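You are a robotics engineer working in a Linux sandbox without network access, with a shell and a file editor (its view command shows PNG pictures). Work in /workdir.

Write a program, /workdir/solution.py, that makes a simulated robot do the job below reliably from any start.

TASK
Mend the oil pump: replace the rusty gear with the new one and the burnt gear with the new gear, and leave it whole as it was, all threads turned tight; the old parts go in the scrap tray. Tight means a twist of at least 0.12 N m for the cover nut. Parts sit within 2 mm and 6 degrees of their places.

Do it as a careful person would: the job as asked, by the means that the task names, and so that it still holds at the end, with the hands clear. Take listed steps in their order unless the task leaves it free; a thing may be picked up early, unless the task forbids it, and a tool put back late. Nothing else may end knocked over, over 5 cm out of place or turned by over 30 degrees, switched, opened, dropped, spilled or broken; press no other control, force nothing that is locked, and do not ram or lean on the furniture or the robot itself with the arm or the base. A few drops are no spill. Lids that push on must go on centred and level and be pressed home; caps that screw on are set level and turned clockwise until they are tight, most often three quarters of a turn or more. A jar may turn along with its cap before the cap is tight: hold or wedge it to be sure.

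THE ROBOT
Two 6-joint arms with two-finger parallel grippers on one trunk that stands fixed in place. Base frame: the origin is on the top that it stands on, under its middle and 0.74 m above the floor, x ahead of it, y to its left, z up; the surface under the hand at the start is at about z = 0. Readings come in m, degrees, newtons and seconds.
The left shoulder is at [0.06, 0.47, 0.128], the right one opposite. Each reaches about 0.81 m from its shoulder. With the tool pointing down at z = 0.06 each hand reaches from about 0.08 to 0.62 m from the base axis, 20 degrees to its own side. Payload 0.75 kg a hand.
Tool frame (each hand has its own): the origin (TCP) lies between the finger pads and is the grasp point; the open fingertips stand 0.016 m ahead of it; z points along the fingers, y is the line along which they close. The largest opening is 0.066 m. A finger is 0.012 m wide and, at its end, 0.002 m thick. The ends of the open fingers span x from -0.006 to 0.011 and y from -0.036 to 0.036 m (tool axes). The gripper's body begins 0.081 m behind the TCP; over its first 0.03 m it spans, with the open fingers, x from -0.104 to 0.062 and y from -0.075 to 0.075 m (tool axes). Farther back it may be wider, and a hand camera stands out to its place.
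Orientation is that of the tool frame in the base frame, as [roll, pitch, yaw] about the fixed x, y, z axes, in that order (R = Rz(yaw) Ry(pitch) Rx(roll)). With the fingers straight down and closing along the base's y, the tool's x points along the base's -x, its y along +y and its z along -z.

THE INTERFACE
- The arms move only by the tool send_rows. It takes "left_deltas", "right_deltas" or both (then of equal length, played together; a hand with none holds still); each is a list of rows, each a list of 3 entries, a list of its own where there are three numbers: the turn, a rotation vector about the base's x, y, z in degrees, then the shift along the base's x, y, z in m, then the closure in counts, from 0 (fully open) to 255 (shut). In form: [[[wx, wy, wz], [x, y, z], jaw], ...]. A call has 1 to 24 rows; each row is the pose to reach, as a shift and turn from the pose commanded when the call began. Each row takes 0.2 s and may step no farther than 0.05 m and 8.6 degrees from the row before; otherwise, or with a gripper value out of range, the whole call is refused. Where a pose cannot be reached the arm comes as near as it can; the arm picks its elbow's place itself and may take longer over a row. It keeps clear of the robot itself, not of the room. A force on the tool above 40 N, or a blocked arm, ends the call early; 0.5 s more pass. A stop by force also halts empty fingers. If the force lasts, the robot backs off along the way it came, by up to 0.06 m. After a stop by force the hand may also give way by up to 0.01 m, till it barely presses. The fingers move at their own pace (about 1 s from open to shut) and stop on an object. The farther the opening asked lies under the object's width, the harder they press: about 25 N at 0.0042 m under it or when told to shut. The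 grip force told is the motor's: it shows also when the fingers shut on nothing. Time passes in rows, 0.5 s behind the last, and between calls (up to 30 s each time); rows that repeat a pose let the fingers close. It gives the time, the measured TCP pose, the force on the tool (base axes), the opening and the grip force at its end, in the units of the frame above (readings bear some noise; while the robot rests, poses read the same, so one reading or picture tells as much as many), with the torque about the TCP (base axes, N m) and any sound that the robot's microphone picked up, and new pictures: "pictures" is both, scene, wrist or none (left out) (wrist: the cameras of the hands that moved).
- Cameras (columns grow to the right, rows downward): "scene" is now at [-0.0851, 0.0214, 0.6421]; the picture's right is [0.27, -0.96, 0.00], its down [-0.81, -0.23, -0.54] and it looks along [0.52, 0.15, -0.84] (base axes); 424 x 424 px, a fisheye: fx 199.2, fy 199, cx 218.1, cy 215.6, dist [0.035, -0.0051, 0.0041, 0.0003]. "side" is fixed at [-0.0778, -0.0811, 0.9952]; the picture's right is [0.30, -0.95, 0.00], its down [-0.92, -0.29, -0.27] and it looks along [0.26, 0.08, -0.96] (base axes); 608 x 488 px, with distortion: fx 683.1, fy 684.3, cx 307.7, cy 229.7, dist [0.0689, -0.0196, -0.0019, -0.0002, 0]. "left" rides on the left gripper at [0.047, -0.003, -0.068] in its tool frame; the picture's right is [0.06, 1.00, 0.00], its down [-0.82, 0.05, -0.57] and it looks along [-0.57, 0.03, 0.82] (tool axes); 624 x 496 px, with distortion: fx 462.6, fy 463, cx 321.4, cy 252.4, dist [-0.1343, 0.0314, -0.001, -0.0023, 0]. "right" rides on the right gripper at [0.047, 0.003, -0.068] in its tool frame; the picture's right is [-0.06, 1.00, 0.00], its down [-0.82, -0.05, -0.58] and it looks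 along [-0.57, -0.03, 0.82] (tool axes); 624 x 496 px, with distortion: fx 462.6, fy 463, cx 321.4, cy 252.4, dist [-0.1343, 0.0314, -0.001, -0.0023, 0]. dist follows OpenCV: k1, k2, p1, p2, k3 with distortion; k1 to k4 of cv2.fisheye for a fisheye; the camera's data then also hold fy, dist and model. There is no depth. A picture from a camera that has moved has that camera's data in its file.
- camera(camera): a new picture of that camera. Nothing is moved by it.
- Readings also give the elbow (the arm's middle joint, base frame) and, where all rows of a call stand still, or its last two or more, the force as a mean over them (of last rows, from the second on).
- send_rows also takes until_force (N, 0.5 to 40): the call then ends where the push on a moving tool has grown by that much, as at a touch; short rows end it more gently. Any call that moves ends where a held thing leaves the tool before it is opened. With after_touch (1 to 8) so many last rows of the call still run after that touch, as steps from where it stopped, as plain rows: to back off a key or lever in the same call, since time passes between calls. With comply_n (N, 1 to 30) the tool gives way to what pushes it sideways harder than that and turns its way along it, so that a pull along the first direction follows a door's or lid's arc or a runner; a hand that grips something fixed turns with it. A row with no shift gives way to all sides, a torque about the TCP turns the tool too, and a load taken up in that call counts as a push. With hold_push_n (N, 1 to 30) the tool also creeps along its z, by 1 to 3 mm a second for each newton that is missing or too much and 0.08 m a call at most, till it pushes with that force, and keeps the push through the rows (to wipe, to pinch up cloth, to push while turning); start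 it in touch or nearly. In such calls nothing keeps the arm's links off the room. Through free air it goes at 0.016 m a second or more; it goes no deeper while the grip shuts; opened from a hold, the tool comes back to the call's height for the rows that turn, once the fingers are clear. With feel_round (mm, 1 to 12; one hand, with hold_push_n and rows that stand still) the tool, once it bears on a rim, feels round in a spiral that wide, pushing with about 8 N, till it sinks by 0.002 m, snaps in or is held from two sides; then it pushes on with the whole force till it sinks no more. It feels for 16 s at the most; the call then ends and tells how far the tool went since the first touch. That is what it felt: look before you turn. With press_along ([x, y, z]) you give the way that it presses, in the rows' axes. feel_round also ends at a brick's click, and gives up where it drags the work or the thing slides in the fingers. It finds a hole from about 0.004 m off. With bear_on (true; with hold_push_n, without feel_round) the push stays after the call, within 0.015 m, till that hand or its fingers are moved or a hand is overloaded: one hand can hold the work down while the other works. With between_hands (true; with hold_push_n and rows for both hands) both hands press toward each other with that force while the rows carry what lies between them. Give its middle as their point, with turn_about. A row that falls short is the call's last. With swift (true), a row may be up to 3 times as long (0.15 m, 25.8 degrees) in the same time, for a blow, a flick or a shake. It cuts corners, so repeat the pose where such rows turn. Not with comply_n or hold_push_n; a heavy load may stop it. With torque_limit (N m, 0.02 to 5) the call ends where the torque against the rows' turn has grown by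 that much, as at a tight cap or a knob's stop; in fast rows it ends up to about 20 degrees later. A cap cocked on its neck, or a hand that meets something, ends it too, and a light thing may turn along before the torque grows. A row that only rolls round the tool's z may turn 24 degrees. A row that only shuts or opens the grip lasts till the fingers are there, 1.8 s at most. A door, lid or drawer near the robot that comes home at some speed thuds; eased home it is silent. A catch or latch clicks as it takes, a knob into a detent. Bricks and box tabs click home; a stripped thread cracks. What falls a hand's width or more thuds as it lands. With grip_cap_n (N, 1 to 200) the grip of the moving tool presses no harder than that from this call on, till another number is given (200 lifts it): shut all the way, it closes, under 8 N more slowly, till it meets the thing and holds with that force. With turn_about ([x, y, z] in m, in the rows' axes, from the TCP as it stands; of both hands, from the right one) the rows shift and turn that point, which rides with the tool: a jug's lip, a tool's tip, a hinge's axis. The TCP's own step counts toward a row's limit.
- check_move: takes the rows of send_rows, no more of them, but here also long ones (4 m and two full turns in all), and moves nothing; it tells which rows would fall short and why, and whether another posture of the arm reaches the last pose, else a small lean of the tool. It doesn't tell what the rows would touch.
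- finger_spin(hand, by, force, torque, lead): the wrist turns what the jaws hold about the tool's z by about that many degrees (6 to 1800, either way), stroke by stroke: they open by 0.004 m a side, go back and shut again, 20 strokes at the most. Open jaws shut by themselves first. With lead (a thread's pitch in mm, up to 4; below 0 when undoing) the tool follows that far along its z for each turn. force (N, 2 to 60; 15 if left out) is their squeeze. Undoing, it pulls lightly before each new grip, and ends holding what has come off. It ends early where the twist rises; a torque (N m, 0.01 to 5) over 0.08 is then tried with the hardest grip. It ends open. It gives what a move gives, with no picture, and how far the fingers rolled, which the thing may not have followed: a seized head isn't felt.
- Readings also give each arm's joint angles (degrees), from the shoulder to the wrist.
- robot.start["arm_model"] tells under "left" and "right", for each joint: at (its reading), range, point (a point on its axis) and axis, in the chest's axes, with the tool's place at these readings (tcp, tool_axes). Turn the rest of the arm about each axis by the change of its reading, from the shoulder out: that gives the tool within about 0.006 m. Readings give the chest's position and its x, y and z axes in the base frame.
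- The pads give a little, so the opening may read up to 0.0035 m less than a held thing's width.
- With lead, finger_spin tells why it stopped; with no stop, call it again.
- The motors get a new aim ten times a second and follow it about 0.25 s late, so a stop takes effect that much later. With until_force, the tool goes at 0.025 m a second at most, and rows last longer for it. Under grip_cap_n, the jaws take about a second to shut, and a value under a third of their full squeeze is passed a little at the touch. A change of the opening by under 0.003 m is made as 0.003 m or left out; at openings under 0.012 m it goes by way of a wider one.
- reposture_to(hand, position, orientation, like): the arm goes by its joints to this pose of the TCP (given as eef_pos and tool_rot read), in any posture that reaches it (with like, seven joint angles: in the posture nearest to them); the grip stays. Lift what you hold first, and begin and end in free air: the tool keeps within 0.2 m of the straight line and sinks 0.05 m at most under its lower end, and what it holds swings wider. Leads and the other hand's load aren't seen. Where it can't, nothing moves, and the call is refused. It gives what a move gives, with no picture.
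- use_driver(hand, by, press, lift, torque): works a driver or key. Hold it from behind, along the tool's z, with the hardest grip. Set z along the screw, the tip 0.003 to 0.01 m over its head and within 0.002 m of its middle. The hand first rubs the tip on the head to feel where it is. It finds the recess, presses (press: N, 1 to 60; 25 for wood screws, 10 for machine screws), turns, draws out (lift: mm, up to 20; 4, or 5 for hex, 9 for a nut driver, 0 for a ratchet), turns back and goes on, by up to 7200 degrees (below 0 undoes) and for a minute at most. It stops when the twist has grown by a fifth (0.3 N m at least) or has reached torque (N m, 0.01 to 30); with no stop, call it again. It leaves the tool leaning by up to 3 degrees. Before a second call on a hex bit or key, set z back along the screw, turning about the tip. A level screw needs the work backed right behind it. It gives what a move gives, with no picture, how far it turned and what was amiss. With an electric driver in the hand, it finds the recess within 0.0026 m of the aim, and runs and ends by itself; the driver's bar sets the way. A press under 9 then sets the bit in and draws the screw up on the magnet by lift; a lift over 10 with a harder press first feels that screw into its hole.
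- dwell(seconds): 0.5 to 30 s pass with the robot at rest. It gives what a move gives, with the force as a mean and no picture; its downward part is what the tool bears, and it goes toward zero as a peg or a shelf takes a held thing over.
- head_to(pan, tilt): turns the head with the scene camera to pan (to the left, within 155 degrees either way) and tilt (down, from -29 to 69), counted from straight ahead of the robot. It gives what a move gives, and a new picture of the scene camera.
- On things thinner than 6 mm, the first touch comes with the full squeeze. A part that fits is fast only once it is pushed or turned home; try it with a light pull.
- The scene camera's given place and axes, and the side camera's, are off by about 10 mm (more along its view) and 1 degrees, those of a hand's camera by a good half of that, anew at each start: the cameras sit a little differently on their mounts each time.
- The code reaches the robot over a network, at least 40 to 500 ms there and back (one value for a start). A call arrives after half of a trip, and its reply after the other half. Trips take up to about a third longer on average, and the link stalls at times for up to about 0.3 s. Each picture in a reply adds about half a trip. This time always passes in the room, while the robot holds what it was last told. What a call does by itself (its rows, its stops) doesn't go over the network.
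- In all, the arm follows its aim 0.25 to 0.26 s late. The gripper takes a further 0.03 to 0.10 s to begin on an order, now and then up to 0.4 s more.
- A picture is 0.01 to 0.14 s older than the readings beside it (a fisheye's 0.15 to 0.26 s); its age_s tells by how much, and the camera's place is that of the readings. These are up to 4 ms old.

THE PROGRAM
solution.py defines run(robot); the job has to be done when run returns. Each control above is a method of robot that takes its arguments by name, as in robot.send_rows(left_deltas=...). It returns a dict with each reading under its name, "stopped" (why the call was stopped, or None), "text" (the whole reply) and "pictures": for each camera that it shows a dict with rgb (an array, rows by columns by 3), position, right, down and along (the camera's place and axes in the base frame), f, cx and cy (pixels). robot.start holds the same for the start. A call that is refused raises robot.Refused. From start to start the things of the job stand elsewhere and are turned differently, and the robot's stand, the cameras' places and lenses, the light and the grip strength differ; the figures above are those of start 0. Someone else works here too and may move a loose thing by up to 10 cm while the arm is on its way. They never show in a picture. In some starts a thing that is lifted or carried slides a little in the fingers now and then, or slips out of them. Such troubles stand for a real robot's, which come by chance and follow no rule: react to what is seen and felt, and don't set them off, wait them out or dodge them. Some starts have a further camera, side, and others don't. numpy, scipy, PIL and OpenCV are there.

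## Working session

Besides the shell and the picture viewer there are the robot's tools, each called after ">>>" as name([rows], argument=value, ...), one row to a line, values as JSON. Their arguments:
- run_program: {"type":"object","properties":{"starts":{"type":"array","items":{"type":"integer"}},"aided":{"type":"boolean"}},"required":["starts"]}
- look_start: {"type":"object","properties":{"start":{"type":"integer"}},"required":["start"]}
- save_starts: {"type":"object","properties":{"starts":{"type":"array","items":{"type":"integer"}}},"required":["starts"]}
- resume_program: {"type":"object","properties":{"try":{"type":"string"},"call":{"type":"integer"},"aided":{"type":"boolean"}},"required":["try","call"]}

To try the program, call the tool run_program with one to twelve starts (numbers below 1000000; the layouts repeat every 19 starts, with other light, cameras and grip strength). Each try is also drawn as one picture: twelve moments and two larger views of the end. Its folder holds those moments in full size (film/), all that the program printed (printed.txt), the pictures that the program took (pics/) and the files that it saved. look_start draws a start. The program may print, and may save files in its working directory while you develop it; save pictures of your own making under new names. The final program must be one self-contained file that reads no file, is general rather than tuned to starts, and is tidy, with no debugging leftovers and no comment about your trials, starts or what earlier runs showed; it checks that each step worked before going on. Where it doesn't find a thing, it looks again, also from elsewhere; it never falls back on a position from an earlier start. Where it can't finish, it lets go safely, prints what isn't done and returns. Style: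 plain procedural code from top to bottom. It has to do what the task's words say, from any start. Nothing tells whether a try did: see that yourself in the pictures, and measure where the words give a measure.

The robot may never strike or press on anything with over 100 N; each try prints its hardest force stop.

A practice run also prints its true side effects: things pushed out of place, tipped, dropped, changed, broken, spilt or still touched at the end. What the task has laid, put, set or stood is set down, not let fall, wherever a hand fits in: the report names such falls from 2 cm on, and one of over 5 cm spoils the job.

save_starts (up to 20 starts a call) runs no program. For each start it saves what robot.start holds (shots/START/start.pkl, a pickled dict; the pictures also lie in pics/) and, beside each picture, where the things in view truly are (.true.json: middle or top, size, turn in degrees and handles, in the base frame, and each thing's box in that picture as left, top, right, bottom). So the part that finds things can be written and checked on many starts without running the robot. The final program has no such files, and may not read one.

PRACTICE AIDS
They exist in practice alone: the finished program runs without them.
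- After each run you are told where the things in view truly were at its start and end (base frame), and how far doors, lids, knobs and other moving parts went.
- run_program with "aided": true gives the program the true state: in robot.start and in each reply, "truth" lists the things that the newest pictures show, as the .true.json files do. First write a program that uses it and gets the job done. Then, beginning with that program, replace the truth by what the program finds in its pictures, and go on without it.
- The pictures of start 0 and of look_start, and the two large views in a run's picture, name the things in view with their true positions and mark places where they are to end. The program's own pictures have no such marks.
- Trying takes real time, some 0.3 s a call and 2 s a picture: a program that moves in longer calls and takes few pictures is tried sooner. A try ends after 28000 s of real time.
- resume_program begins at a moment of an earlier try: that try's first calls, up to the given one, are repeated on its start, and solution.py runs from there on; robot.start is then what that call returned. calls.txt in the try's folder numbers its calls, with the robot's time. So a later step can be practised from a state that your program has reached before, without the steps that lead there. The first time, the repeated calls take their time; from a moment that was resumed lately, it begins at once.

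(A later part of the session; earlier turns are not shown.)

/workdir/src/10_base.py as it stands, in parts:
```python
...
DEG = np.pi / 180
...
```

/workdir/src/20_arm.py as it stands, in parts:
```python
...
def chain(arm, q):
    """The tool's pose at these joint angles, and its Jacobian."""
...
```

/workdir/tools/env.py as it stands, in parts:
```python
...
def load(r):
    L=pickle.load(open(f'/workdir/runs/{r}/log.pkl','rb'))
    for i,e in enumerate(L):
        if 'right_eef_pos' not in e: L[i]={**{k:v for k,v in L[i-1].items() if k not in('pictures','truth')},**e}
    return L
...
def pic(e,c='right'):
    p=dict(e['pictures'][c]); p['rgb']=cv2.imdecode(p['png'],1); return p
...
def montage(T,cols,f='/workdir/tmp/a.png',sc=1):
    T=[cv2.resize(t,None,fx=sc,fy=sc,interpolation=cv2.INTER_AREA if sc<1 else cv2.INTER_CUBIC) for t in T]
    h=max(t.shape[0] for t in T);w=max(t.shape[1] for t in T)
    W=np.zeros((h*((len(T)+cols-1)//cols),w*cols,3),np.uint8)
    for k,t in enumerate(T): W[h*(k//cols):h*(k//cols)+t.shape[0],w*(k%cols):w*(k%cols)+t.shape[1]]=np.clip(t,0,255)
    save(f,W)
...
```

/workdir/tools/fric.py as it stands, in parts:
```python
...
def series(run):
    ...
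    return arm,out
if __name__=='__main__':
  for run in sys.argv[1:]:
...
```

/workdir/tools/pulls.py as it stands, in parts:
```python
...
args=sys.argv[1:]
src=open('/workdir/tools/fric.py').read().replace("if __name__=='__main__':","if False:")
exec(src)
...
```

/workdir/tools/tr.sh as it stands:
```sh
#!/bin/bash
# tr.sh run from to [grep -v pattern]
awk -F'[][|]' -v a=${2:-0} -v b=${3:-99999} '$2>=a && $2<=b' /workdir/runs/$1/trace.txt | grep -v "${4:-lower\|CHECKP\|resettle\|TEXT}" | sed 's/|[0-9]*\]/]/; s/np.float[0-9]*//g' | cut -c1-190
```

>>> run_program(starts=[53,55,56,50,52,38,45,39,47,49,44,46], aided=true)

```text
start 53: the program ran to its end; ended at 2132 s after 1219 calls; force stops 0; side effects: none; picture: runs/029_start53/film.png
truly, at the start (base frame, m): new gear middle [0.084, -0.224, 0.026], turned 117.0 degrees; new gear middle [0.231, -0.153, 0.026], turned 126.0 degrees; pump cover middle [0.136, -0.07, 0.061], turned -90.0 degrees; cover nut middle [0.1, -0.023, 0.063], turned -90.0 degrees; cover nut middle [0.1, -0.117, 0.063], turned -90.0 degrees; cover nut middle [0.172, -0.07, 0.063], turned -90.0 degrees; scrap tray top [0.072, 0.192, 0.004], turned -64.0 degrees; gear rack middle [0.195, -0.29, 0.01], turned -90.0 degrees; spanner middle [0.4, -0.47, 0.004], turned -30.0 degrees; leaflet middle [0.401, -0.03, 0.133], turned -94.0 degrees
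truly, at the end (base frame, m): new gear middle [0.13, -0.088, 0.042], turned 110.0 degrees; new gear middle [0.13, -0.052, 0.042], turned 16.0 degrees; pump cover middle [0.137, -0.07, 0.061], turned -90.0 degrees; cover nut middle [0.1, -0.023, 0.063], turned -152.0 degrees; cover nut middle [0.1, -0.117, 0.063], turned -36.0 degrees; cover nut middle [0.172, -0.07, 0.063], turned 86.0 degrees; rusty gear middle [0.063, 0.232, 0.027], turned -120.0 degrees; burnt gear middle [0.086, 0.165, 0.027], turned -26.0 degrees; scrap tray top [0.072, 0.192, 0.004], turned -64.0 degrees; spanner middle [0.4, -0.47, 0.004], turned -30.0 degrees; gear rack middle [0.195, -0.29, 0.01], turned -90.0 degrees; scrap tray middle [0.072, 0.192, 0.014], turned -64.0 degrees
Trouble: the pump is not to be found.
Trouble: the pump is not to be found.
Trouble: the pump is not to be found.
Trouble: the pump is not to be found.
Trouble: the pump is not to be found.
[1215|1215] DONE ok

start 55: the program ran to its end; ended at 4 s after 2 calls; force stops 0; side effects: none; picture: runs/029_start55/film.png
truly, at the start (base frame, m): new gear middle [0.062, -0.271, 0.026], turned -154.0 degrees; new gear middle [0.273, -0.177, 0.026], turned 63.0 degrees; pump cover middle [0.186, -0.07, 0.061], turned -90.0 degrees; cover nut middle [0.15, -0.023, 0.063], turned -90.0 degrees; cover nut middle [0.15, -0.117, 0.063], turned -90.0 degrees; cover nut middle [0.222, -0.07, 0.063], turned -90.0 degrees; scrap tray top [0.214, 0.208, 0.004], turned -119.0 degrees; leaflet middle [0.44, -0.066, 0.133], turned -95.0 degrees; gear rack middle [0.245, -0.29, 0.01], turned -90.0 degrees; spanner middle [0.45, -0.47, 0.004], turned -30.0 degrees; scrap tray middle [0.214, 0.208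, 0.014], turned -119.0 degrees
truly, at the end (base frame, m): new gear middle [0.062, -0.271, 0.026], turned -154.0 degrees; new gear middle [0.273, -0.177, 0.026], turned 63.0 degrees; pump cover middle [0.186, -0.07, 0.061], turned -90.0 degrees; cover nut middle [0.15, -0.023, 0.063], turned -90.0 degrees; cover nut middle [0.15, -0.117, 0.063], turned -90.0 degrees; cover nut middle [0.222, -0.07, 0.063], turned -90.0 degrees; scrap tray top [0.214, 0.208, 0.004], turned -119.0 degrees; gear rack middle [0.245, -0.29, 0.01], turned -90.0 degrees; spanner middle [0.45, -0.47, 0.004], turned -30.0 degrees; leaflet middle [0.44, -0.066, 0.133], turned -95.0 degrees; scrap tray middle [0.214, 0.208, 0.014], turned -119.0 degrees
Traceback (most recent call last):
  File "solution.py", line 2102, in run
    try: main(robot)
         ~~~~^^^^^^^
  File "solution.py", line 2128, in main
    else: job = make_job(robot); first = 0
                ~~~~~~~~^^^^^^^
  File "solution.py", line 2029, in make_job
    tuck(left)
    ~~~~^^^^^^
  File "solution.py", line 1110, in tuck
    glide(arm, hand_pose((0.26, 0.47 * side, 0.24), 0))
    ~~~~~^^^^^^^^^^^^^^^^^^^^^^^^^^^^^^^^^^^^^^^^^^^^^^
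  File "solution.py", line 281, in glide
    follow(arm, end)
    ~~~~~~^^^^^^^^^^
  File "solution.py", line 273, in follow
    move(arm, [q + lag for q in line(arm, arm["q"], end)])
    ~~~~^^^^^^^^^^^^^^^^^^^^^^^^^^^^^^^^^^^^^^^^^^^^^^^^^^
  File "solution.py", line 230, in move
    raise Stuck(arm["reply"]["stopped"] or "the arm fell short of a pose")
<run_path>.Stuck: the arm fell short of a pose

start 56: the program ran to its end; ended at 2125 s after 1073 calls; force stops 0; side effects: none; picture: runs/029_start56/film.png
truly, at the start (base frame, m): new gear middle [0.244, -0.268, 0.026], turned -101.0 degrees; new gear middle [0.406, -0.335, 0.026], turned -35.0 degrees; pump cover middle [0.286, -0.02, 0.061], turned -90.0 degrees; cover nut middle [0.25, 0.027, 0.063], turned -90.0 degrees; cover nut middle [0.25, -0.067, 0.063], turned -90.0 degrees; cover nut middle [0.322, -0.02, 0.063], turned -90.0 degrees; scrap tray top [0.237, 0.205, 0.004], turned -69.0 degrees; scrap tray middle [0.237, 0.205, 0.014], turned -69.0 degrees; gear rack middle [0.345, -0.24, 0.01], turned -90.0 degrees; leaflet middle [0.523, -0.061, 0.133], turned -100.0 degrees
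truly, at the end (base frame, m): new gear middle [0.28, -0.002, 0.042], turned -19.0 degrees; new gear middle [0.28, -0.038, 0.042], turned -35.0 degrees; pump cover middle [0.286, -0.019, 0.061], turned -90.0 degrees; cover nut middle [0.25, 0.027, 0.063], turned -92.0 degrees; cover nut middle [0.25, -0.067, 0.063], turned -97.0 degrees; cover nut middle [0.322, -0.02, 0.063], turned 87.0 degrees; rusty gear middle [0.224, 0.253, 0.027], turned -139.0 degrees; burnt gear middle [0.25, 0.182, 0.027], turned -70.0 degrees; scrap tray top [0.237, 0.205, 0.004], turned -69.0 degrees; gear rack middle [0.345, -0.24, 0.01], turned -90.0 degrees; scrap tray middle [0.237, 0.205, 0.014], turned -69.0 degrees; spanner middle [0.55, -0.42, 0.004], turned -30.0 degrees
[1070|1070] DONE ok

start 50: the program ran to its end; ended at 1752 s after 1037 calls; force stops 0; side effects: none; picture: runs/029_start50/film.png
truly, at the start (base frame, m): new gear middle [0.226, -0.318, 0.023], turned 83.0 degrees; new gear middle [0.104, -0.035, 0.026], turned -123.0 degrees; pump cover middle [0.236, -0.02, 0.061], turned -90.0 degrees; cover nut middle [0.2, 0.027, 0.063], turned -90.0 degrees; cover nut middle [0.2, -0.067, 0.063], turned -90.0 degrees; cover nut middle [0.272, -0.02, 0.063], turned -90.0 degrees; scrap tray top [0.142, 0.17, 0.004], turned -73.0 degrees; leaflet middle [0.472, 0.101, 0.133], turned -82.0 degrees; gear rack middle [0.295, -0.262, 0.01], turned -106.0 degrees; scrap tray middle [0.142, 0.17, 0.014], turned -73.0 degrees; spanner middle [0.5, -0.42, 0.004], turned -30.0 degrees
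truly, at the end (base frame, m): new gear middle [0.23, -0.002, 0.042], turned 160.0 degrees; new gear middle [0.23, -0.038, 0.042], turned -71.0 degrees; pump cover middle [0.237, -0.019, 0.061], turned -90.0 degrees; cover nut middle [0.2, 0.027, 0.063], turned -92.0 degrees; cover nut middle [0.2, -0.067, 0.063], turned 25.0 degrees; cover nut middle [0.272, -0.02, 0.063], turned -31.0 degrees; rusty gear middle [0.133, 0.213, 0.027], turned -126.0 degrees; burnt gear middle [0.147, 0.145, 0.027], turned -68.0 degrees; scrap tray top [0.142, 0.17, 0.004], turned -73.0 degrees; gear rack middle [0.295, -0.262, 0.01], turned -106.0 degrees; spanner middle [0.5, -0.42, 0.004], turned -30.0 degrees; scrap tray middle [0.142, 0.17, 0.014], turned -73.0 degrees
[1034|1034] DONE ok

start 52: the program ran to its end; ended at 1968 s after 1046 calls; force stops 0; side effects: none; picture: runs/029_start52/film.png
truly, at the start (base frame, m): new gear middle [0.108, -0.198, 0.02], turned -102.0 degrees; new gear middle [0.338, -0.268, 0.026], turned -116.0 degrees; pump cover middle [0.236, -0.07, 0.061], turned -90.0 degrees; cover nut middle [0.2, -0.023, 0.063], turned -90.0 degrees; cover nut middle [0.2, -0.117, 0.063], turned -90.0 degrees; cover nut middle [0.272, -0.07, 0.063], turned -90.0 degrees; scrap tray top [0.274, 0.179, 0.004], turned -63.0 degrees; leaflet middle [0.5, -0.056, 0.133], turned -92.0 degrees; scrap tray middle [0.274, 0.179, 0.014], turned -63.0 degrees; gear rack middle [0.168, -0.282, 0.01], turned -99.0 degrees
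truly, at the end (base frame, m): new gear middle [0.23, -0.088, 0.042], turned -34.0 degrees; new gear middle [0.23, -0.051, 0.042], turned -19.0 degrees; pump cover middle [0.236, -0.07, 0.061], turned -90.0 degrees; cover nut middle [0.2, -0.023, 0.063], turned 84.0 degrees; cover nut middle [0.2, -0.117, 0.063], turned 22.0 degrees; cover nut middle [0.272, -0.07, 0.063], turned 28.0 degrees; rusty gear middle [0.254, 0.217, 0.027], turned -154.0 degrees; burnt gear middle [0.294, 0.163, 0.027], turned -70.0 degrees; scrap tray top [0.274, 0.179, 0.004], turned -63.0 degrees; gear rack middle [0.168, -0.282, 0.01], turned -99.0 degrees; spanner middle [0.5, -0.47, 0.004], turned -30.0 degrees; scrap tray middle [0.274, 0.179, 0.014], turned -63.0 degrees
Trouble: the new gear 2 has moved.
Trouble: the new gear 2 has moved.
[1042|1042] DONE ok

start 38: the program did not end by itself; ended at 88 s after 79 calls; force stops 0; side effects: none; picture: runs/029_start38/film.png
truly, at the start (base frame, m): new gear middle [0.151, -0.031, 0.026], turned 170.0 degrees; new gear middle [0.433, -0.229, 0.02], turned 92.0 degrees; pump cover middle [0.286, -0.02, 0.061], turned -90.0 degrees; cover nut middle [0.25, 0.027, 0.063], turned -90.0 degrees; cover nut middle [0.25, -0.067, 0.063], turned -90.0 degrees; cover nut middle [0.322, -0.02, 0.063], turned -90.0 degrees; scrap tray top [0.248, 0.192, 0.004], turned -53.0 degrees; leaflet middle [0.513, 0.06, 0.133], turned -95.0 degrees; gear rack middle [0.344, -0.24, 0.01], turned -90.0 degrees; scrap tray middle [0.248, 0.192, 0.014], turned -53.0 degrees; spanner middle [0.55, -0.42, 0.004], turned -30.0 degrees
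truly, at the end (base frame, m): new gear middle [0.151, -0.031, 0.026], turned 170.0 degrees; new gear middle [0.433, -0.229, 0.02], turned 92.0 degrees; pump cover middle [0.286, -0.02, 0.061], turned -90.0 degrees; cover nut middle [0.25, 0.027, 0.063], turned -90.0 degrees; cover nut middle [0.25, -0.067, 0.063], turned -90.0 degrees; cover nut middle [0.322, -0.02, 0.063], turned -90.0 degrees; scrap tray top [0.248, 0.192, 0.004], turned -53.0 degrees; scrap tray middle [0.248, 0.192, 0.014], turned -53.0 degrees; leaflet middle [0.513, 0.06, 0.133], turned -95.0 degrees; gear rack middle [0.344, -0.24, 0.01], turned -90.0 degrees

start 45: the simulator could not run this start; take another

start 39: the simulator could not run this start; take another

start 47: the simulator could not run this start; take another

start 49: the simulator could not run this start; take another

start 44: the program ran to its end; ended at 1637 s after 919 calls; force stops 0; side effects: none; picture: runs/029_start44/film.png
truly, at the start (base frame, m): new gear middle [0.079, -0.203, 0.026], turned -137.0 degrees; new gear middle [0.268, -0.335, 0.026], turned -165.0 degrees; pump cover middle [0.136, -0.07, 0.061], turned -90.0 degrees; cover nut middle [0.1, -0.023, 0.063], turned -90.0 degrees; cover nut middle [0.1, -0.117, 0.063], turned -90.0 degrees; cover nut middle [0.172, -0.07, 0.063], turned -90.0 degrees; scrap tray top [0.106, 0.203, 0.004], turned -100.0 degrees; leaflet middle [0.366, -0.043, 0.133], turned -88.0 degrees; gear rack middle [0.195, -0.29, 0.01], turned -90.0 degrees; spanner middle [0.4, -0.47, 0.004], turned -30.0 degrees; scrap tray middle [0.106, 0.203, 0.014], turned -100.0 degrees
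truly, at the end (base frame, m): new gear middle [0.13, -0.088, 0.042], turned -145.0 degrees; new gear middle [0.13, -0.052, 0.042], turned -53.0 degrees; pump cover middle [0.136, -0.07, 0.061], turned -90.0 degrees; cover nut middle [0.1, -0.023, 0.063], turned 146.0 degrees; cover nut middle [0.1, -0.117, 0.063], turned 88.0 degrees; cover nut middle [0.172, -0.07, 0.063], turned -33.0 degrees; rusty gear middle [0.112, 0.243, 0.027], turned -142.0 degrees; burnt gear middle [0.089, 0.169, 0.027], turned -25.0 degrees; scrap tray top [0.106, 0.204, 0.004], turned -100.0 degrees; spanner middle [0.4, -0.47, 0.004], turned -30.0 degrees; gear rack middle [0.195, -0.29, 0.01], turned -90.0 degrees; scrap tray middle [0.106, 0.204, 0.014], turned -100.0 degrees
[915|915] DONE ok

start 46: the simulator could not run this start; take another
```

```bash
cd /workdir; free -m; ls runs/029_start38 runs/029_start55; cat runs/029_start38/printed.txt; tail -3 runs/029_start38/calls.txt; for r in 53 56 50 52 44; do :; done; tools/sum.sh 029 2>&1 | cut -c1-1500; cat runs/029_start55/trace.txt; grep -E "sights|leaflet|calibrated" runs/029_start53/trace.txt | cut -c1-160
```

```text
               total        used        free      shared  buff/cache   available
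Mem:            3984         335        3663          13         209        3648
Swap:              0           0           0
runs/029_start38:
calls.txt
film
film.png
pics
printed.txt
solution.py

runs/029_start55:
calls.txt
check.pkl
film
film.png
log.pkl
pics
printed.txt
solution.py
trace.txt
77 86.8 s send_rows
78 87.6 s send_rows
79 88.3 s send_rows
== 029_start38
Traceback (most recent call last):
  File "<stdin>", line 3, in <module>
FileNotFoundError: [Errno 2] No such file or directory: '/workdir/runs/029_start38/trace.txt'
== 029_start39
Traceback (most recent call last):
  File "<stdin>", line 3, in <module>
FileNotFoundError: [Errno 2] No such file or directory: '/workdir/runs/029_start39/trace.txt'
== 029_start44
misfit0.923; F19; F19; F18; tray-1/e51/l39; ins0; tray-0/e76/l39; ins0; ins-1; stud[ 0.0 0.3 -0.1]; T17+10; stud[-0.3 0.3 -0.0]; T17+5; stud[-0.7 -0.3 -0.5]; T17+5
== 029_start45
Traceback (most recent call last):
  File "<stdin>", line 3, in <module>
FileNotFoundError: [Errno 2] No such file or directory: '/workdir/runs/029_start45/trace.txt'
== 029_start46
Traceback (most recent call last):
  File "<stdin>", line 3, in <module>
FileNotFoundError: [Errno 2] No such file or directory: '/workdir/runs/029_start46/trace.txt'
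== 029_start47
Traceback (most recent call last):
  File "<stdin>", line 3, in <module>
FileNotFoundError: [Errno 2] No such file or directory: '/workdir/runs/029_start47/trace.txt'
== 029_start49
Traceback (most recent call last):
  File "<stdin>", line 3, in <module>
FileNotFoundError: [Errno 2] No such file or directory: '/workdir/runs/029_start49/trace.txt'
== 029_start50
misfit0.761; F18; F19; F18; tray-1/e59/l39; 428 standing 0.369 108; 428 standing 0.403 119; 428 lying [173. 39. 18.] -0.000 0.770 [(3794, 39), (3617, 128), (3368, 39); 435 lying [172. 37.5 19.12] -0.000 0.799 [(8223, 39), (7653, 128), (7305, ; ins1; tray-1/e83/l39; ins0; ins-0; stud[ 0.0 -0.0 -0.0]; T17+5; stud[ 0.0 0.4 -0.3]; T17+10; stud[0.2 0.4 0.2]; T17+5
== 029_start52
misfit0.745; F19; F19; F19; tray-1/e50/l39; ins0; tray12/e64/l39; 551 standing 0.308 92 ; 551 standing 0.310 92 ; 551 lying [166. 93. 18.] -0.000 0.851 [(4411, 90), (3927, 90), (3686, 128); 557 lying [167. 90.75 16.88] -0.000 0.847 [(8769, 90), (7652, 90), (6905, ; 562 TROUBLE the new gear 2 has moved None; 576 standing 0.290 86 ; 576 standing 0.312 94 ; 576 lying [166. 92.25 19.12] -0.000 0.848 [(4256, 90), (3890, 90), (3671, ; 582 lying [167. 90. 19.12] -0.000 0.852 [(8727, 90), (7597, 90), (6894, 12; 587 TROUBLE the new gear 2 has moved None; 601 standing 0.289 86 ; 601 standing 0.283 85 ; 601 lying [166. 93. 21.38] -0.000 0.850 [(4284, 90), (3828, 90), (3703, 12; 607 lying [167. 90.75 20.25] -0.000 0.850 [(8679, 90), (7623, 90), (6913, ; ins1; ins-0; stud[0.2 0.0 0.1]; T17+10; stud[0.2 0.2 0.0]; T17+15; stud[-0.1 0.1 0.2]; T17+5
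== 029_start53
66 TROUBLE the pump is not to be found None; 129 TROUBLE the pump is not to be found None; 193 TROUBLE the pump is not to be found None; 256 TROUBLE the pump is not to be found None; 318 TROUBLE the pump is not to be found None; misfit0.775; F19; F19; F19; tray-2/e53/l39; ins0; tray-1/e78/l39; 830 standing 0.081 26 ; 830 standing 0.087 28 ; 830 lying [295. 36. 0.] -0.000 0.151 [(865, 39), (806, 128), (801, 128)]; ins-0; ins-0; stud[ 0.3 -0.1 -0.2]; T17+5; stud[ 0.2 -0.1 -0.3]; T17+10; stud[0.0 0.3 0.0]; T17+10
== 029_start55
2 TEXT halted 11] left joints allow a turn about the tool's z of: [230.0
== 029_start56
misfit0.830; F18; F18; F19; tray-0/e53/l48; ins0; tray-0/e62/l39; 598 standing 0.210 60 ; 598 standing 0.205 59 ; 598 lying [155. 119.75 36. ] -0.000 0.083 [(259, 128), (99, 90), (-26, 39); 638 search new gear 2 [[ 358.2 -401.2 0. ]]; 645 standing 0.276 81 ; 645 standing 0.300 88 ; 645 lying [32. 37.5 13.5] -0.000 0.756 [(4197, 39), (3632, 128), (3621, 39; 653 lying [27. 38.25 18. ] -0.000 0.737 [(8063, 39), (7149, 128), (6901, 1; ins0; ins-0; stud[-0.1 0.5 0.3]; T17+5; stud[ 0.0 0.7 -0.3]; T17+10; stud[ 0.0 0.4 -0.2]; T17+5
[1|1] LAG [ 0.19 42.37 -86.84 0.15 43.87 0.32] [4.2, -10.8, 4.2]
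[2|2] TEXT halted 11] left joints allow a turn about the tool's z of: [230.0, -110.0] chest position: [-0.0001, -0.0, 0.128] chest axes: [[1.0, 0.0, 0.0], [0.0, 1.0, 0.0], [0.0, 0.0, 1.0]] head pan, tilt: [-24.9, 68.8]
[6|6] leaflet 0.151 0.712
[36|36] sights 10 []
[66|66] sights 20 []
[69|69] leaflet 0.107 0.559
[99|99] sights 10 []
[129|129] sights 20 []
[163|163] sights 10 []
[193|193] sights 20 []
[196|196] leaflet 0.103 0.534
[226|226] sights 10 []
[256|256] sights 20 []
[258|258] leaflet 0.100 0.602
[288|288] sights 10 []
[318|318] sights 20 []
[320|320] leaflet 0.100 0.593
[350|350] sights 10 [(0.98, 103)]
[380|380] calibrated [ 0. -0.01 -0.62 1.76 -1.78 -3.7 ] -0.000 [ 47.67 4.41 -67.24] [ 0.13 -0.07] 0.448 0.775
[380|380] leaflet fit 0.451 146 [-0.82 4.95 0.05 -0. 0. 0.43]
```

```bash
cd /workdir && cat > tmp/t.py <<'E'
exec(open('/workdir/tools/env.py').read())
L=load('029_start55')
for e in L:
    print({k:e[k] for k in e if k.startswith(('left_eef','left_tool','left_joint','left_elbow','right_eef','right_tool','right_joint'))}); 
    print([ (np.round(r[0]).tolist(),np.round(r[1],3).tolist()) for r in e['args'].get('left_deltas',[])])
print(L[-1]['text'][:700])
import glob
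for n in range(38):
    s=pickle.load(open(f'shots/{n}/start.pkl','rb'))
    if abs(s['left_tool_rot'][1])>5 or abs(s['right_tool_rot'][1])>5 or s['left_eef_pos'][1]>.3 or abs(s['left_eef_pos'][2]-.236)>.01: print(n,s['left_eef_pos'],s['left_tool_rot'],s['left_joint angles'],s['right_eef_pos'],s['right_tool_rot'])
E
python tmp/t.py
```

```text
{'left_eef_pos': [0.2889, 0.0033, 0.2319], 'left_tool_rot': [178.9, -0.6, 179.7], 'left_joint angles': [63.9, 48.8, 0.0, 11.0, 0.0, 121.4, 63.6], 'left_elbow': [0.177, 0.2319, 0.281], 'right_eef_pos': [0.3702, -0.3378, 0.2375], 'right_tool_rot': [-179.6, -0.7, 179.9], 'right_joint angles': [23.1, -3.7, 0.0, 92.5, -0.1, 92.0, 23.2]}
[]
{'left_eef_pos': [0.2413, 0.0325, 0.2257], 'left_tool_rot': [178.8, -0.4, 180.0], 'left_joint angles': [67.5, 25.4, 0.0, 54.7, 0.0, 101.2, 67.4], 'left_elbow': [0.1301, 0.302, 0.3738], 'right_eef_pos': [0.3701, -0.3379, 0.2375], 'right_tool_rot': [-179.5, -0.7, 179.9], 'right_joint angles': [23.1, -3.7, 0.0, 92.5, -0.1, 92.1, 23.2]}
[([0.0, 0.0, 0.0], [-0.008, 0.004, -0.004]), ([0.0, 0.0, 0.0], [-0.015, 0.008, -0.004]), ([0.0, 0.0, 0.0], [-0.022, 0.013, -0.004]), ([-0.0, -0.0, 0.0], [-0.029, 0.017, -0.004]), ([-0.0, -0.0, 0.0], [-0.036, 0.022, -0.003]), ([-0.0, -0.0, 0.0], [-0.043, 0.026, -0.003]), ([-1.0, -0.0, 0.0], [-0.05, 0.03, -0.003])]
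{'left_eef_pos': [0.3081, 0.0987, 0.3371], 'left_tool_rot': [-179.0, 0.6, -179.7], 'left_joint angles': [56.2, 30.2, 0.0, 23.1, 0.0, 125.6, 56.5], 'left_elbow': [0.1719, 0.302, 0.357], 'right_eef_pos': [0.3701, -0.3379, 0.2375], 'right_tool_rot': [-179.5, -0.7, 179.9], 'right_joint angles': [23.1, -3.7, 0.0, 92.5, -0.1, 92.1, 23.2]}
[([-1.0, -1.0, -0.0], [0.017, 0.001, 0.033]), ([-1.0, -1.0, -0.0], [0.029, 0.009, 0.053]), ([-2.0, -1.0, -0.0], [0.042, 0.021, 0.072]), ([-2.0, -1.0, -0.0], [0.053, 0.039, 0.09]), ([-2.0, -1.0, -0.0], [0.064, 0.06, 0.107]), ([-2.0, -1.0, -0.0], [0.075, 0.085, 0.123]), ([-2.0, -2.0, -0.0], [0.085, 0.113, 0.138]), ([-1.0, -2.0, -0.0], [0.095, 0.145, 0.152]), ([-1.0, -2.0, -0.0], [0.104, 0.18, 0.166]), ([-1.0, -2.0, -0.0], [0.112, 0.218, 0.177]), ([-1.0, -2.0, -0.0], [0.118, 0.258, 0.188]), ([-1.0, -3.0, -0.0], [0.124, 0.301, 0.196]), ([-0.0, -3.0, -0.0], [0.127, 0.323, 0.199]), ([-0.0, -3.0, -0.0], [0.128, 0.345, 0.202]), ([0.0, -3.0, -0.0], [0.131, 0.368, 0.204]), ([0.0, -3.0, 0.0], [0.131, 0.39, 0.206]), ([1.0, -3.0, 0.0], [0.133, 0.413, 0.206]), ([1.0, -3.0, 0.0], [0.133, 0.435, 0.207])]
t: 4.2
left_eef_pos: [0.3081, 0.0987, 0.3371]
left_tool_rot: [-179.0, 0.6, -179.7]
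left_ft_force: [3.2, -6.6, 3.4]
left_moment: [-0.02, 0.03, -0.02]
left_finger_gap: 0.066
left_grip_force: 0.0
left_joint angles: [56.2, 30.2, 0.0, 23.1, 0.0, 125.6, 56.5]
left_elbow: [0.1719, 0.302, 0.357]
left hand out of reach, approached as far as the arm can: row 6 (row 6: joint 5 at its end (1 is at the shoulder); short by 0.021 m and 0.0 degrees)
right_eef_pos: [0.3701, -0.3379, 0.2375]
right_tool_rot: [-179.5, -0.7, 179.9]
right_ft_force: [-0.2, -0.3, -0.5]
right_moment: [0.06, -0.13, 0.01]
right_finger_gap: 0.066
right_grip_force: 0.2
right_joint angles: [23.1, -3.7, 0.0, 92.5, -0.1, 92.1, 23.2]
right_
6 [0.3004, 0.4697, 0.3121] [179.9, -0.7, 179.9] [0.1, -19.8, 0.0, 94.1, -0.1, 106.4, 0.0] [0.3588, -0.3797, 0.3165] [-179.8, -0.8, -180.0]
8 [0.3957, 0.4696, 0.2034] [179.9, -0.7, 180.0] [0.1, -3.8, 0.0, 99.2, -0.1, 85.4, 0.1] [0.3954, -0.4709, 0.2029] [180.0, -0.8, 180.0]
12 [0.2775, 0.0787, 0.2805] [179.2, -0.4, 179.8] [60.9, 21.8, 0.0, 49.6, 0.0, 109.5, 60.6] [0.3514, -0.2247, 0.2371] [-179.4, -0.6, -179.8]
15 [0.3954, 0.4698, 0.2036] [179.8, -0.7, -180.0] [0.2, -3.8, 0.0, 99.2, -0.2, 85.4, 0.2] [0.301, -0.3484, 0.3507] [-179.7, -0.6, 180.0]
17 [0.3965, 0.4699, 0.2825] [179.9, -0.7, -180.0] [0.1, -3.0, 0.0, 83.1, -0.1, 100.6, 0.1] [0.3135, -0.3347, 0.2865] [-179.5, -0.6, 179.8]
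22 [0.3957, 0.471, 0.2338] [180.0, -0.8, -180.0] [-0.1, -3.9, 0.0, 93.5, 0.0, 91.3, -0.2] [0.3463, -0.3001, 0.2376] [-179.4, -0.5, -179.7]
23 [0.396, 0.4693, 0.2539] [179.9, -0.8, 179.9] [0.2, -3.7, 0.0, 89.4, -0.1, 95.1, 0.0] [0.2858, -0.339, 0.2589] [-179.6, -0.6, -179.9]
25 [0.3003, 0.4697, 0.3247] [179.9, -0.7, 179.9] [0.2, -19.1, 0.0, 91.0, -0.1, 108.9, 0.0] [0.3133, -0.3813, 0.3326] [-179.8, -0.6, -179.9]
27 [0.3956, 0.4694, 0.2035] [179.9, -0.7, -180.0] [0.1, -3.8, 0.0, 99.2, -0.1, 85.4, 0.1] [0.3953, -0.4709, 0.2033] [-179.9, -0.8, -180.0]
30 [0.2706, 0.101, 0.2813] [179.1, -0.5, 179.7] [60.3, 15.9, 0.0, 58.4, 0.0, 106.7, 60.0] [0.3081, -0.1716, 0.2611] [-179.4, -0.5, -179.9]
31 [0.3519, 0.0411, 0.2238] [178.1, -1.2, 179.7] [55.8, 44.9, 0.0, 20.6, 0.0, 116.9, 55.4] [0.3422, -0.2394, 0.2372] [-179.4, -0.6, -179.8]
34 [0.3964, 0.4697, 0.2664] [179.8, -0.7, -179.9] [0.2, -3.5, 0.0, 86.8, -0.2, 97.4, 0.2] [0.2847, -0.3796, 0.2701] [-179.7, -0.6, -179.9]
37 [0.3346, 0.1122, 0.2584] [179.2, -0.5, 179.8] [52.5, 20.9, 0.0, 55.3, 0.0, 104.7, 52.2] [0.3434, -0.2374, 0.2605] [-179.5, -0.6, -179.8]
```

```bash
cd /workdir && cat > tmp/t2.py <<'E'
exec(open('/workdir/tools/env.py').read())
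L=load('029_start53')
montage([pic(e)['rgb'] for e in L[7:37] if 'right' in e['pictures']]+[pic(e,'scene')['rgb'] for e in L[1:7] if 'scene' in e['pictures']],4,sc=.55)
E
python tmp/t2.py
```

```text
(no output)
```

View /workdir/tmp/a.png

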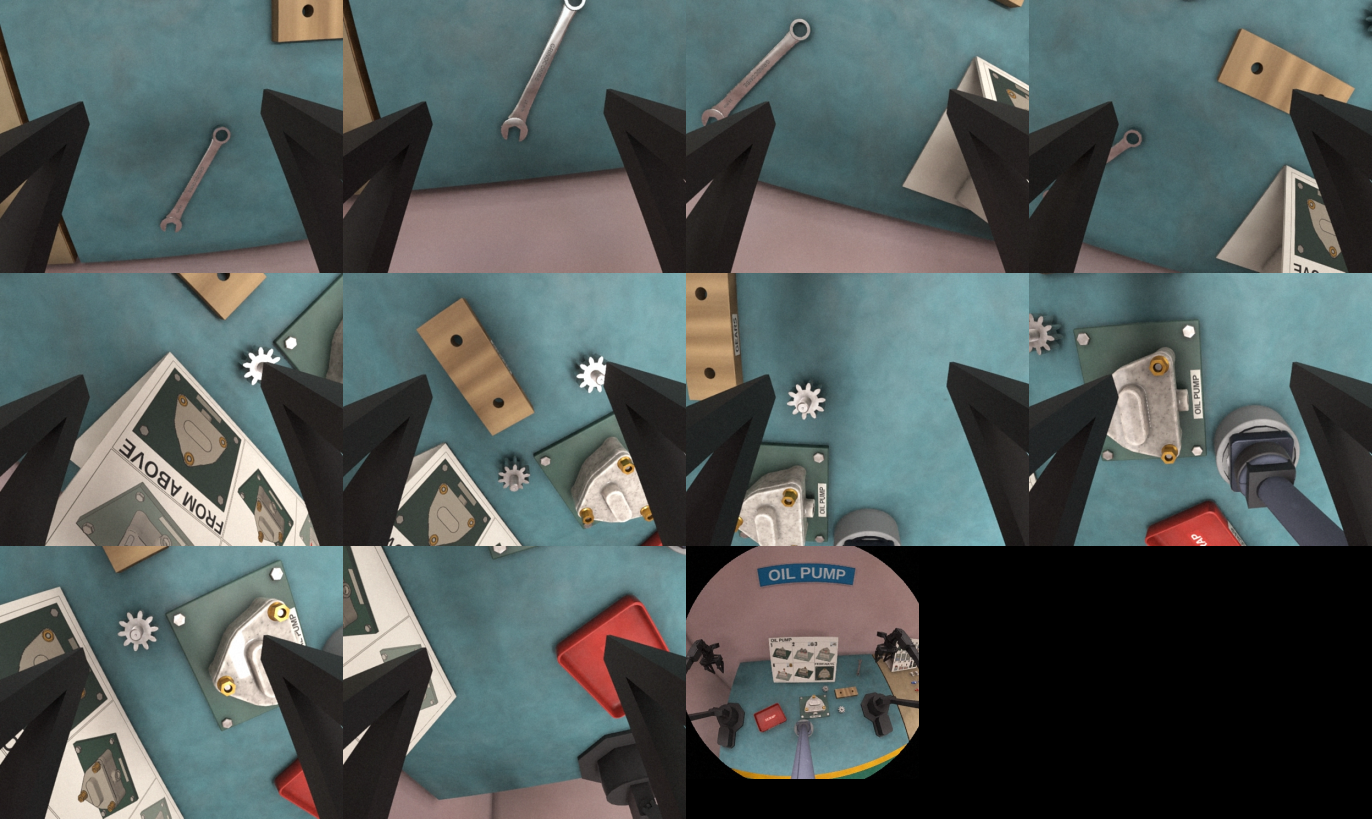

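```bash
cd /workdir && tools/tr.sh 029_start52 505 640 "LAG" | cut -c1-140 | grep -E "hover|lower|into|AUDIT|grip|set down" | head -30; cat > tmp/t2.py <<'E'
exec(open('/workdir/tools/env.py').read())
L=load('029_start52')
montage([pic(L[i])['rgb'] for i in range(505,615) if 'right' in L[i]['pictures'] and (i<535 or i in(562,587) or i>607)],3,sc=.7)
print([i for i in range(505,615) if 'right' in L[i]['pictures']])
E
python tmp/t2.py; grep -h "leaflet 0" runs/02[489]*/trace.txt | awk '{printf "%s/%s ",$3,$4}'
```

```text
[509] gripped burnt gear tip [240.88 -88.86 52.47] yaw 59.6 tilt 0.0 gap 10.9 33.100 F [-0.8, 0.5, 0.6] Mz -0.040 None
[530] lower 8.768 [ -0.63 -1.2 -12.41] [0.9, 4.2, 0.3]
[531] lower 5.768 [ -0.77 -1.57 -11.67] [1.7, 4.2, 0.0]
[532] lower 2.768 [ -0.94 -2.23 -12.05] [1.3, 0.2, -0.2]
[533] into tray 11.537 64.483 39.000
[557] AUDIT located new gear 2 at [ 117.11 -200.29 20.54] err [-0.3 0.8 -0.5] tilt 91/90
[562] hover outline new gear 2 0.297
[582] AUDIT located new gear 2 at [ 116.87 -200.47 20.47] err [-0.1 1. -0.5] tilt 90/90
[587] hover outline new gear 2 0.295
[607] AUDIT located new gear 2 at [ 116.77 -200.45 20.64] err [ 0. 1. -0.6] tilt 91/90
[612] hover outline new gear 2 0.312
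[617] gripped new gear 2 tip [ 104.74 -198.76 18.98] yaw -13.3 tilt 49.6 gap 11.1 32.800 F [0.1, -0.2, 0.6] Mz 0.060 None
[624] lower 10.479 [ -0.1 -0.18 -10.93] [1.4, 0.8, 0.6]
[625] lower 7.479 [ 0.73 0.85 -7.79] [-0.7, -0.3, 0.8]
[626] lower 4.479 [-0.13 -0.55 -4.14] [0.9, 0.1, 0.9]
[627] lower 1.479 [ 0.1 -0.41 -2.06] [1.0, 1.8, 6.1]
[628] lower -1.521 [ 0.2 -0.41 -2.06] [1.2, 2.1, 12.0]
[629] set down new gear 2 [ 273. -270. 0.] tilt 0.000 lean -41.137 height 2.008
[638] AUDIT located new gear 2 at [ 271.37 -270.6 26.37] err [ 0.8 -0.3 -0.4] tilt 0/0
[523, 539, 542, 545, 548, 551, 554, 557, 562, 567, 570, 573, 576, 579, 582, 587, 592, 595, 598, 601, 604, 607, 612]
0.158/0.881 0.157/0.712 0.148/0.695 0.145/0.661 0.147/0.712 0.161/0.771 0.143/0.661 0.171/0.797 0.150/0.873 0.151/0.712 0.163/0.797 0.151/0.712 0.107/0.559 0.103/0.534 0.100/0.602 0.100/0.593 0.171/0.805 
```

View /workdir/tmp/a.png

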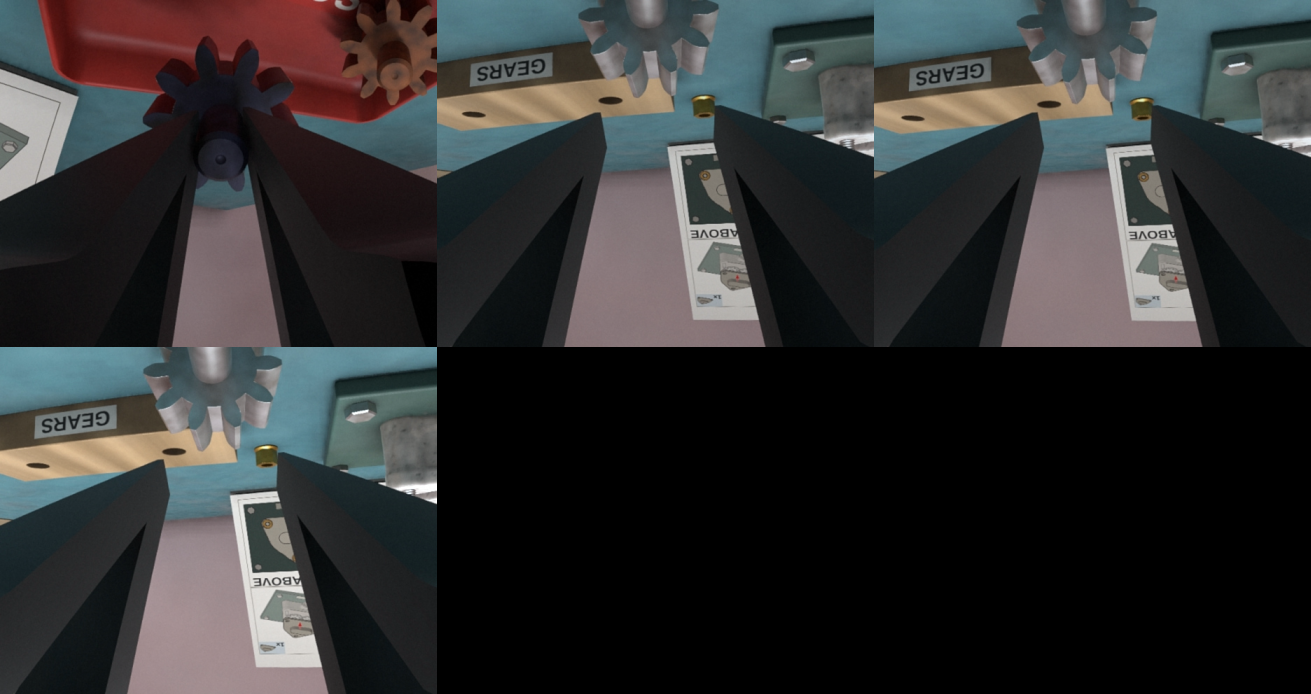

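```bash
cd /workdir && cat > tmp/t.py <<'E'
import sys
exec(open('/workdir/tools/fric.py').read().replace("if __name__=='__main__':","if False:"))
for run in ['029_start52','029_start44','029_start56','028_start1','028_start10']:
    arm,S=series(run); L=load(run); A=[];B=[];Q=[]
    for s in S:
        if s['i']<12: continue
        J=chain(arm,s['q'])[1]; w=np.r_[s['F'],L[s['i']]['right_moment']]
        A.append(J.T@w); B.append((s['aim']-s['q'])/DEG); Q.append(s['q'])
    A,B,Q=map(np.array,(A,B,Q)); print(run)
    for j in range(6):
        Xm=np.c_[A[:,j],np.ones(len(A))]
        c=least_squares(lambda c:Xm@c-B[:,j],[0,0],loss='soft_l1',f_scale=.1).x; r=B[:,j]-Xm@c
        Xg=np.c_[Xm,np.sin(Q[:,1]),np.cos(Q[:,1]),np.sin(Q[:,1]+Q[:,2]),np.cos(Q[:,1]+Q[:,2])]
        c2=least_squares(lambda c:Xg@c-B[:,j],np.zeros(6),loss='soft_l1',f_scale=.1).x; r2=B[:,j]-Xg@c2
        mad=lambda x:1.48*np.median(abs(x-np.median(x)))
        print('  j',j,'deg/Nm %.3f off %.2f'%tuple(c),'sd lag %.2f resid %.2f step-noise %.2f | with pose terms %.3f resid %.2f'%(mad(B[:,j]),mad(r),mad(np.diff(r))/1.41,c2[0],mad(r2)))
E
python tmp/t.py
```

```text
029_start52
  j 0 deg/Nm -0.155 off 0.04 sd lag 0.13 resid 0.13 step-noise 0.07 | with pose terms -0.149 resid 0.13
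  j 1 deg/Nm -0.322 off -0.89 sd lag 0.52 resid 0.45 step-noise 0.20 | with pose terms -0.325 resid 0.42
  j 2 deg/Nm -0.206 off -0.37 sd lag 0.31 resid 0.23 step-noise 0.16 | with pose terms -0.198 resid 0.23
  j 3 deg/Nm -0.057 off 0.01 sd lag 0.08 resid 0.08 step-noise 0.07 | with pose terms -0.071 resid 0.08
  j 4 deg/Nm -0.061 off -0.01 sd lag 0.21 resid 0.20 step-noise 0.16 | with pose terms -0.065 resid 0.19
  j 5 deg/Nm -4.436 off 0.02 sd lag 0.25 resid 0.27 step-noise 0.22 | with pose terms -4.458 resid 0.26
029_start44
  j 0 deg/Nm -0.192 off 0.03 sd lag 0.15 resid 0.15 step-noise 0.08 | with pose terms -0.189 resid 0.14
  j 1 deg/Nm -0.325 off -0.90 sd lag 0.47 resid 0.42 step-noise 0.19 | with pose terms -0.315 resid 0.37
  j 2 deg/Nm -0.193 off -0.24 sd lag 0.27 resid 0.23 step-noise 0.15 | with pose terms -0.183 resid 0.22
  j 3 deg/Nm -0.239 off -0.00 sd lag 0.13 resid 0.13 step-noise 0.08 | with pose terms -0.241 resid 0.13
  j 4 deg/Nm -0.102 off -0.02 sd lag 0.23 resid 0.22 step-noise 0.16 | with pose terms -0.109 resid 0.21
  j 5 deg/Nm -2.557 off 0.07 sd lag 0.28 resid 0.29 step-noise 0.22 | with pose terms -2.480 resid 0.29
029_start56
  j 0 deg/Nm -0.116 off -0.01 sd lag 0.12 resid 0.12 step-noise 0.07 | with pose terms -0.117 resid 0.12
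  j 1 deg/Nm -0.269 off -1.06 sd lag 0.70 resid 0.62 step-noise 0.22 | with pose terms -0.260 resid 0.53
  j 2 deg/Nm -0.164 off -0.20 sd lag 0.30 resid 0.23 step-noise 0.19 | with pose terms -0.163 resid 0.22
  j 3 deg/Nm -0.118 off 0.06 sd lag 0.11 resid 0.11 step-noise 0.08 | with pose terms -0.121 resid 0.11
  j 4 deg/Nm -0.048 off -0.15 sd lag 0.27 resid 0.26 step-noise 0.18 | with pose terms -0.046 resid 0.23
  j 5 deg/Nm -2.747 off 0.02 sd lag 0.21 resid 0.23 step-noise 0.19 | with pose terms -2.730 resid 0.22
028_start1
  j 0 deg/Nm -0.068 off 0.05 sd lag 0.11 resid 0.10 step-noise 0.06 | with pose terms -0.064 resid 0.10
  j 1 deg/Nm -0.156 off -0.96 sd lag 0.64 resid 0.59 step-noise 0.20 | with pose terms -0.146 resid 0.51
  j 2 deg/Nm -0.131 off -0.68 sd lag 0.40 resid 0.35 step-noise 0.19 | with pose terms -0.120 resid 0.34
  j 3 deg/Nm -0.091 off 0.01 sd lag 0.09 resid 0.09 step-noise 0.07 | with pose terms -0.095 resid 0.09
  j 4 deg/Nm -0.038 off 0.13 sd lag 0.28 resid 0.28 step-noise 0.20 | with pose terms -0.035 resid 0.27
  j 5 deg/Nm -2.580 off 0.10 sd lag 0.23 resid 0.23 step-noise 0.17 | with pose terms -2.555 resid 0.23
028_start10
  j 0 deg/Nm -0.086 off 0.09 sd lag 0.11 resid 0.12 step-noise 0.07 | with pose terms -0.080 resid 0.12
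  j 1 deg/Nm -0.284 off -0.94 sd lag 0.57 resid 0.49 step-noise 0.19 | with pose terms -0.303 resid 0.44
  j 2 deg/Nm -0.217 off -0.36 sd lag 0.39 resid 0.33 step-noise 0.17 | with pose terms -0.211 resid 0.31
  j 3 deg/Nm -0.165 off 0.01 sd lag 0.13 resid 0.13 step-noise 0.09 | with pose terms -0.175 resid 0.13
  j 4 deg/Nm -0.049 off -0.05 sd lag 0.26 resid 0.25 step-noise 0.17 | with pose terms -0.043 resid 0.23
  j 5 deg/Nm -5.881 off 0.18 sd lag 0.33 resid 0.34 step-noise 0.26 | with pose terms -5.904 resid 0.33
```

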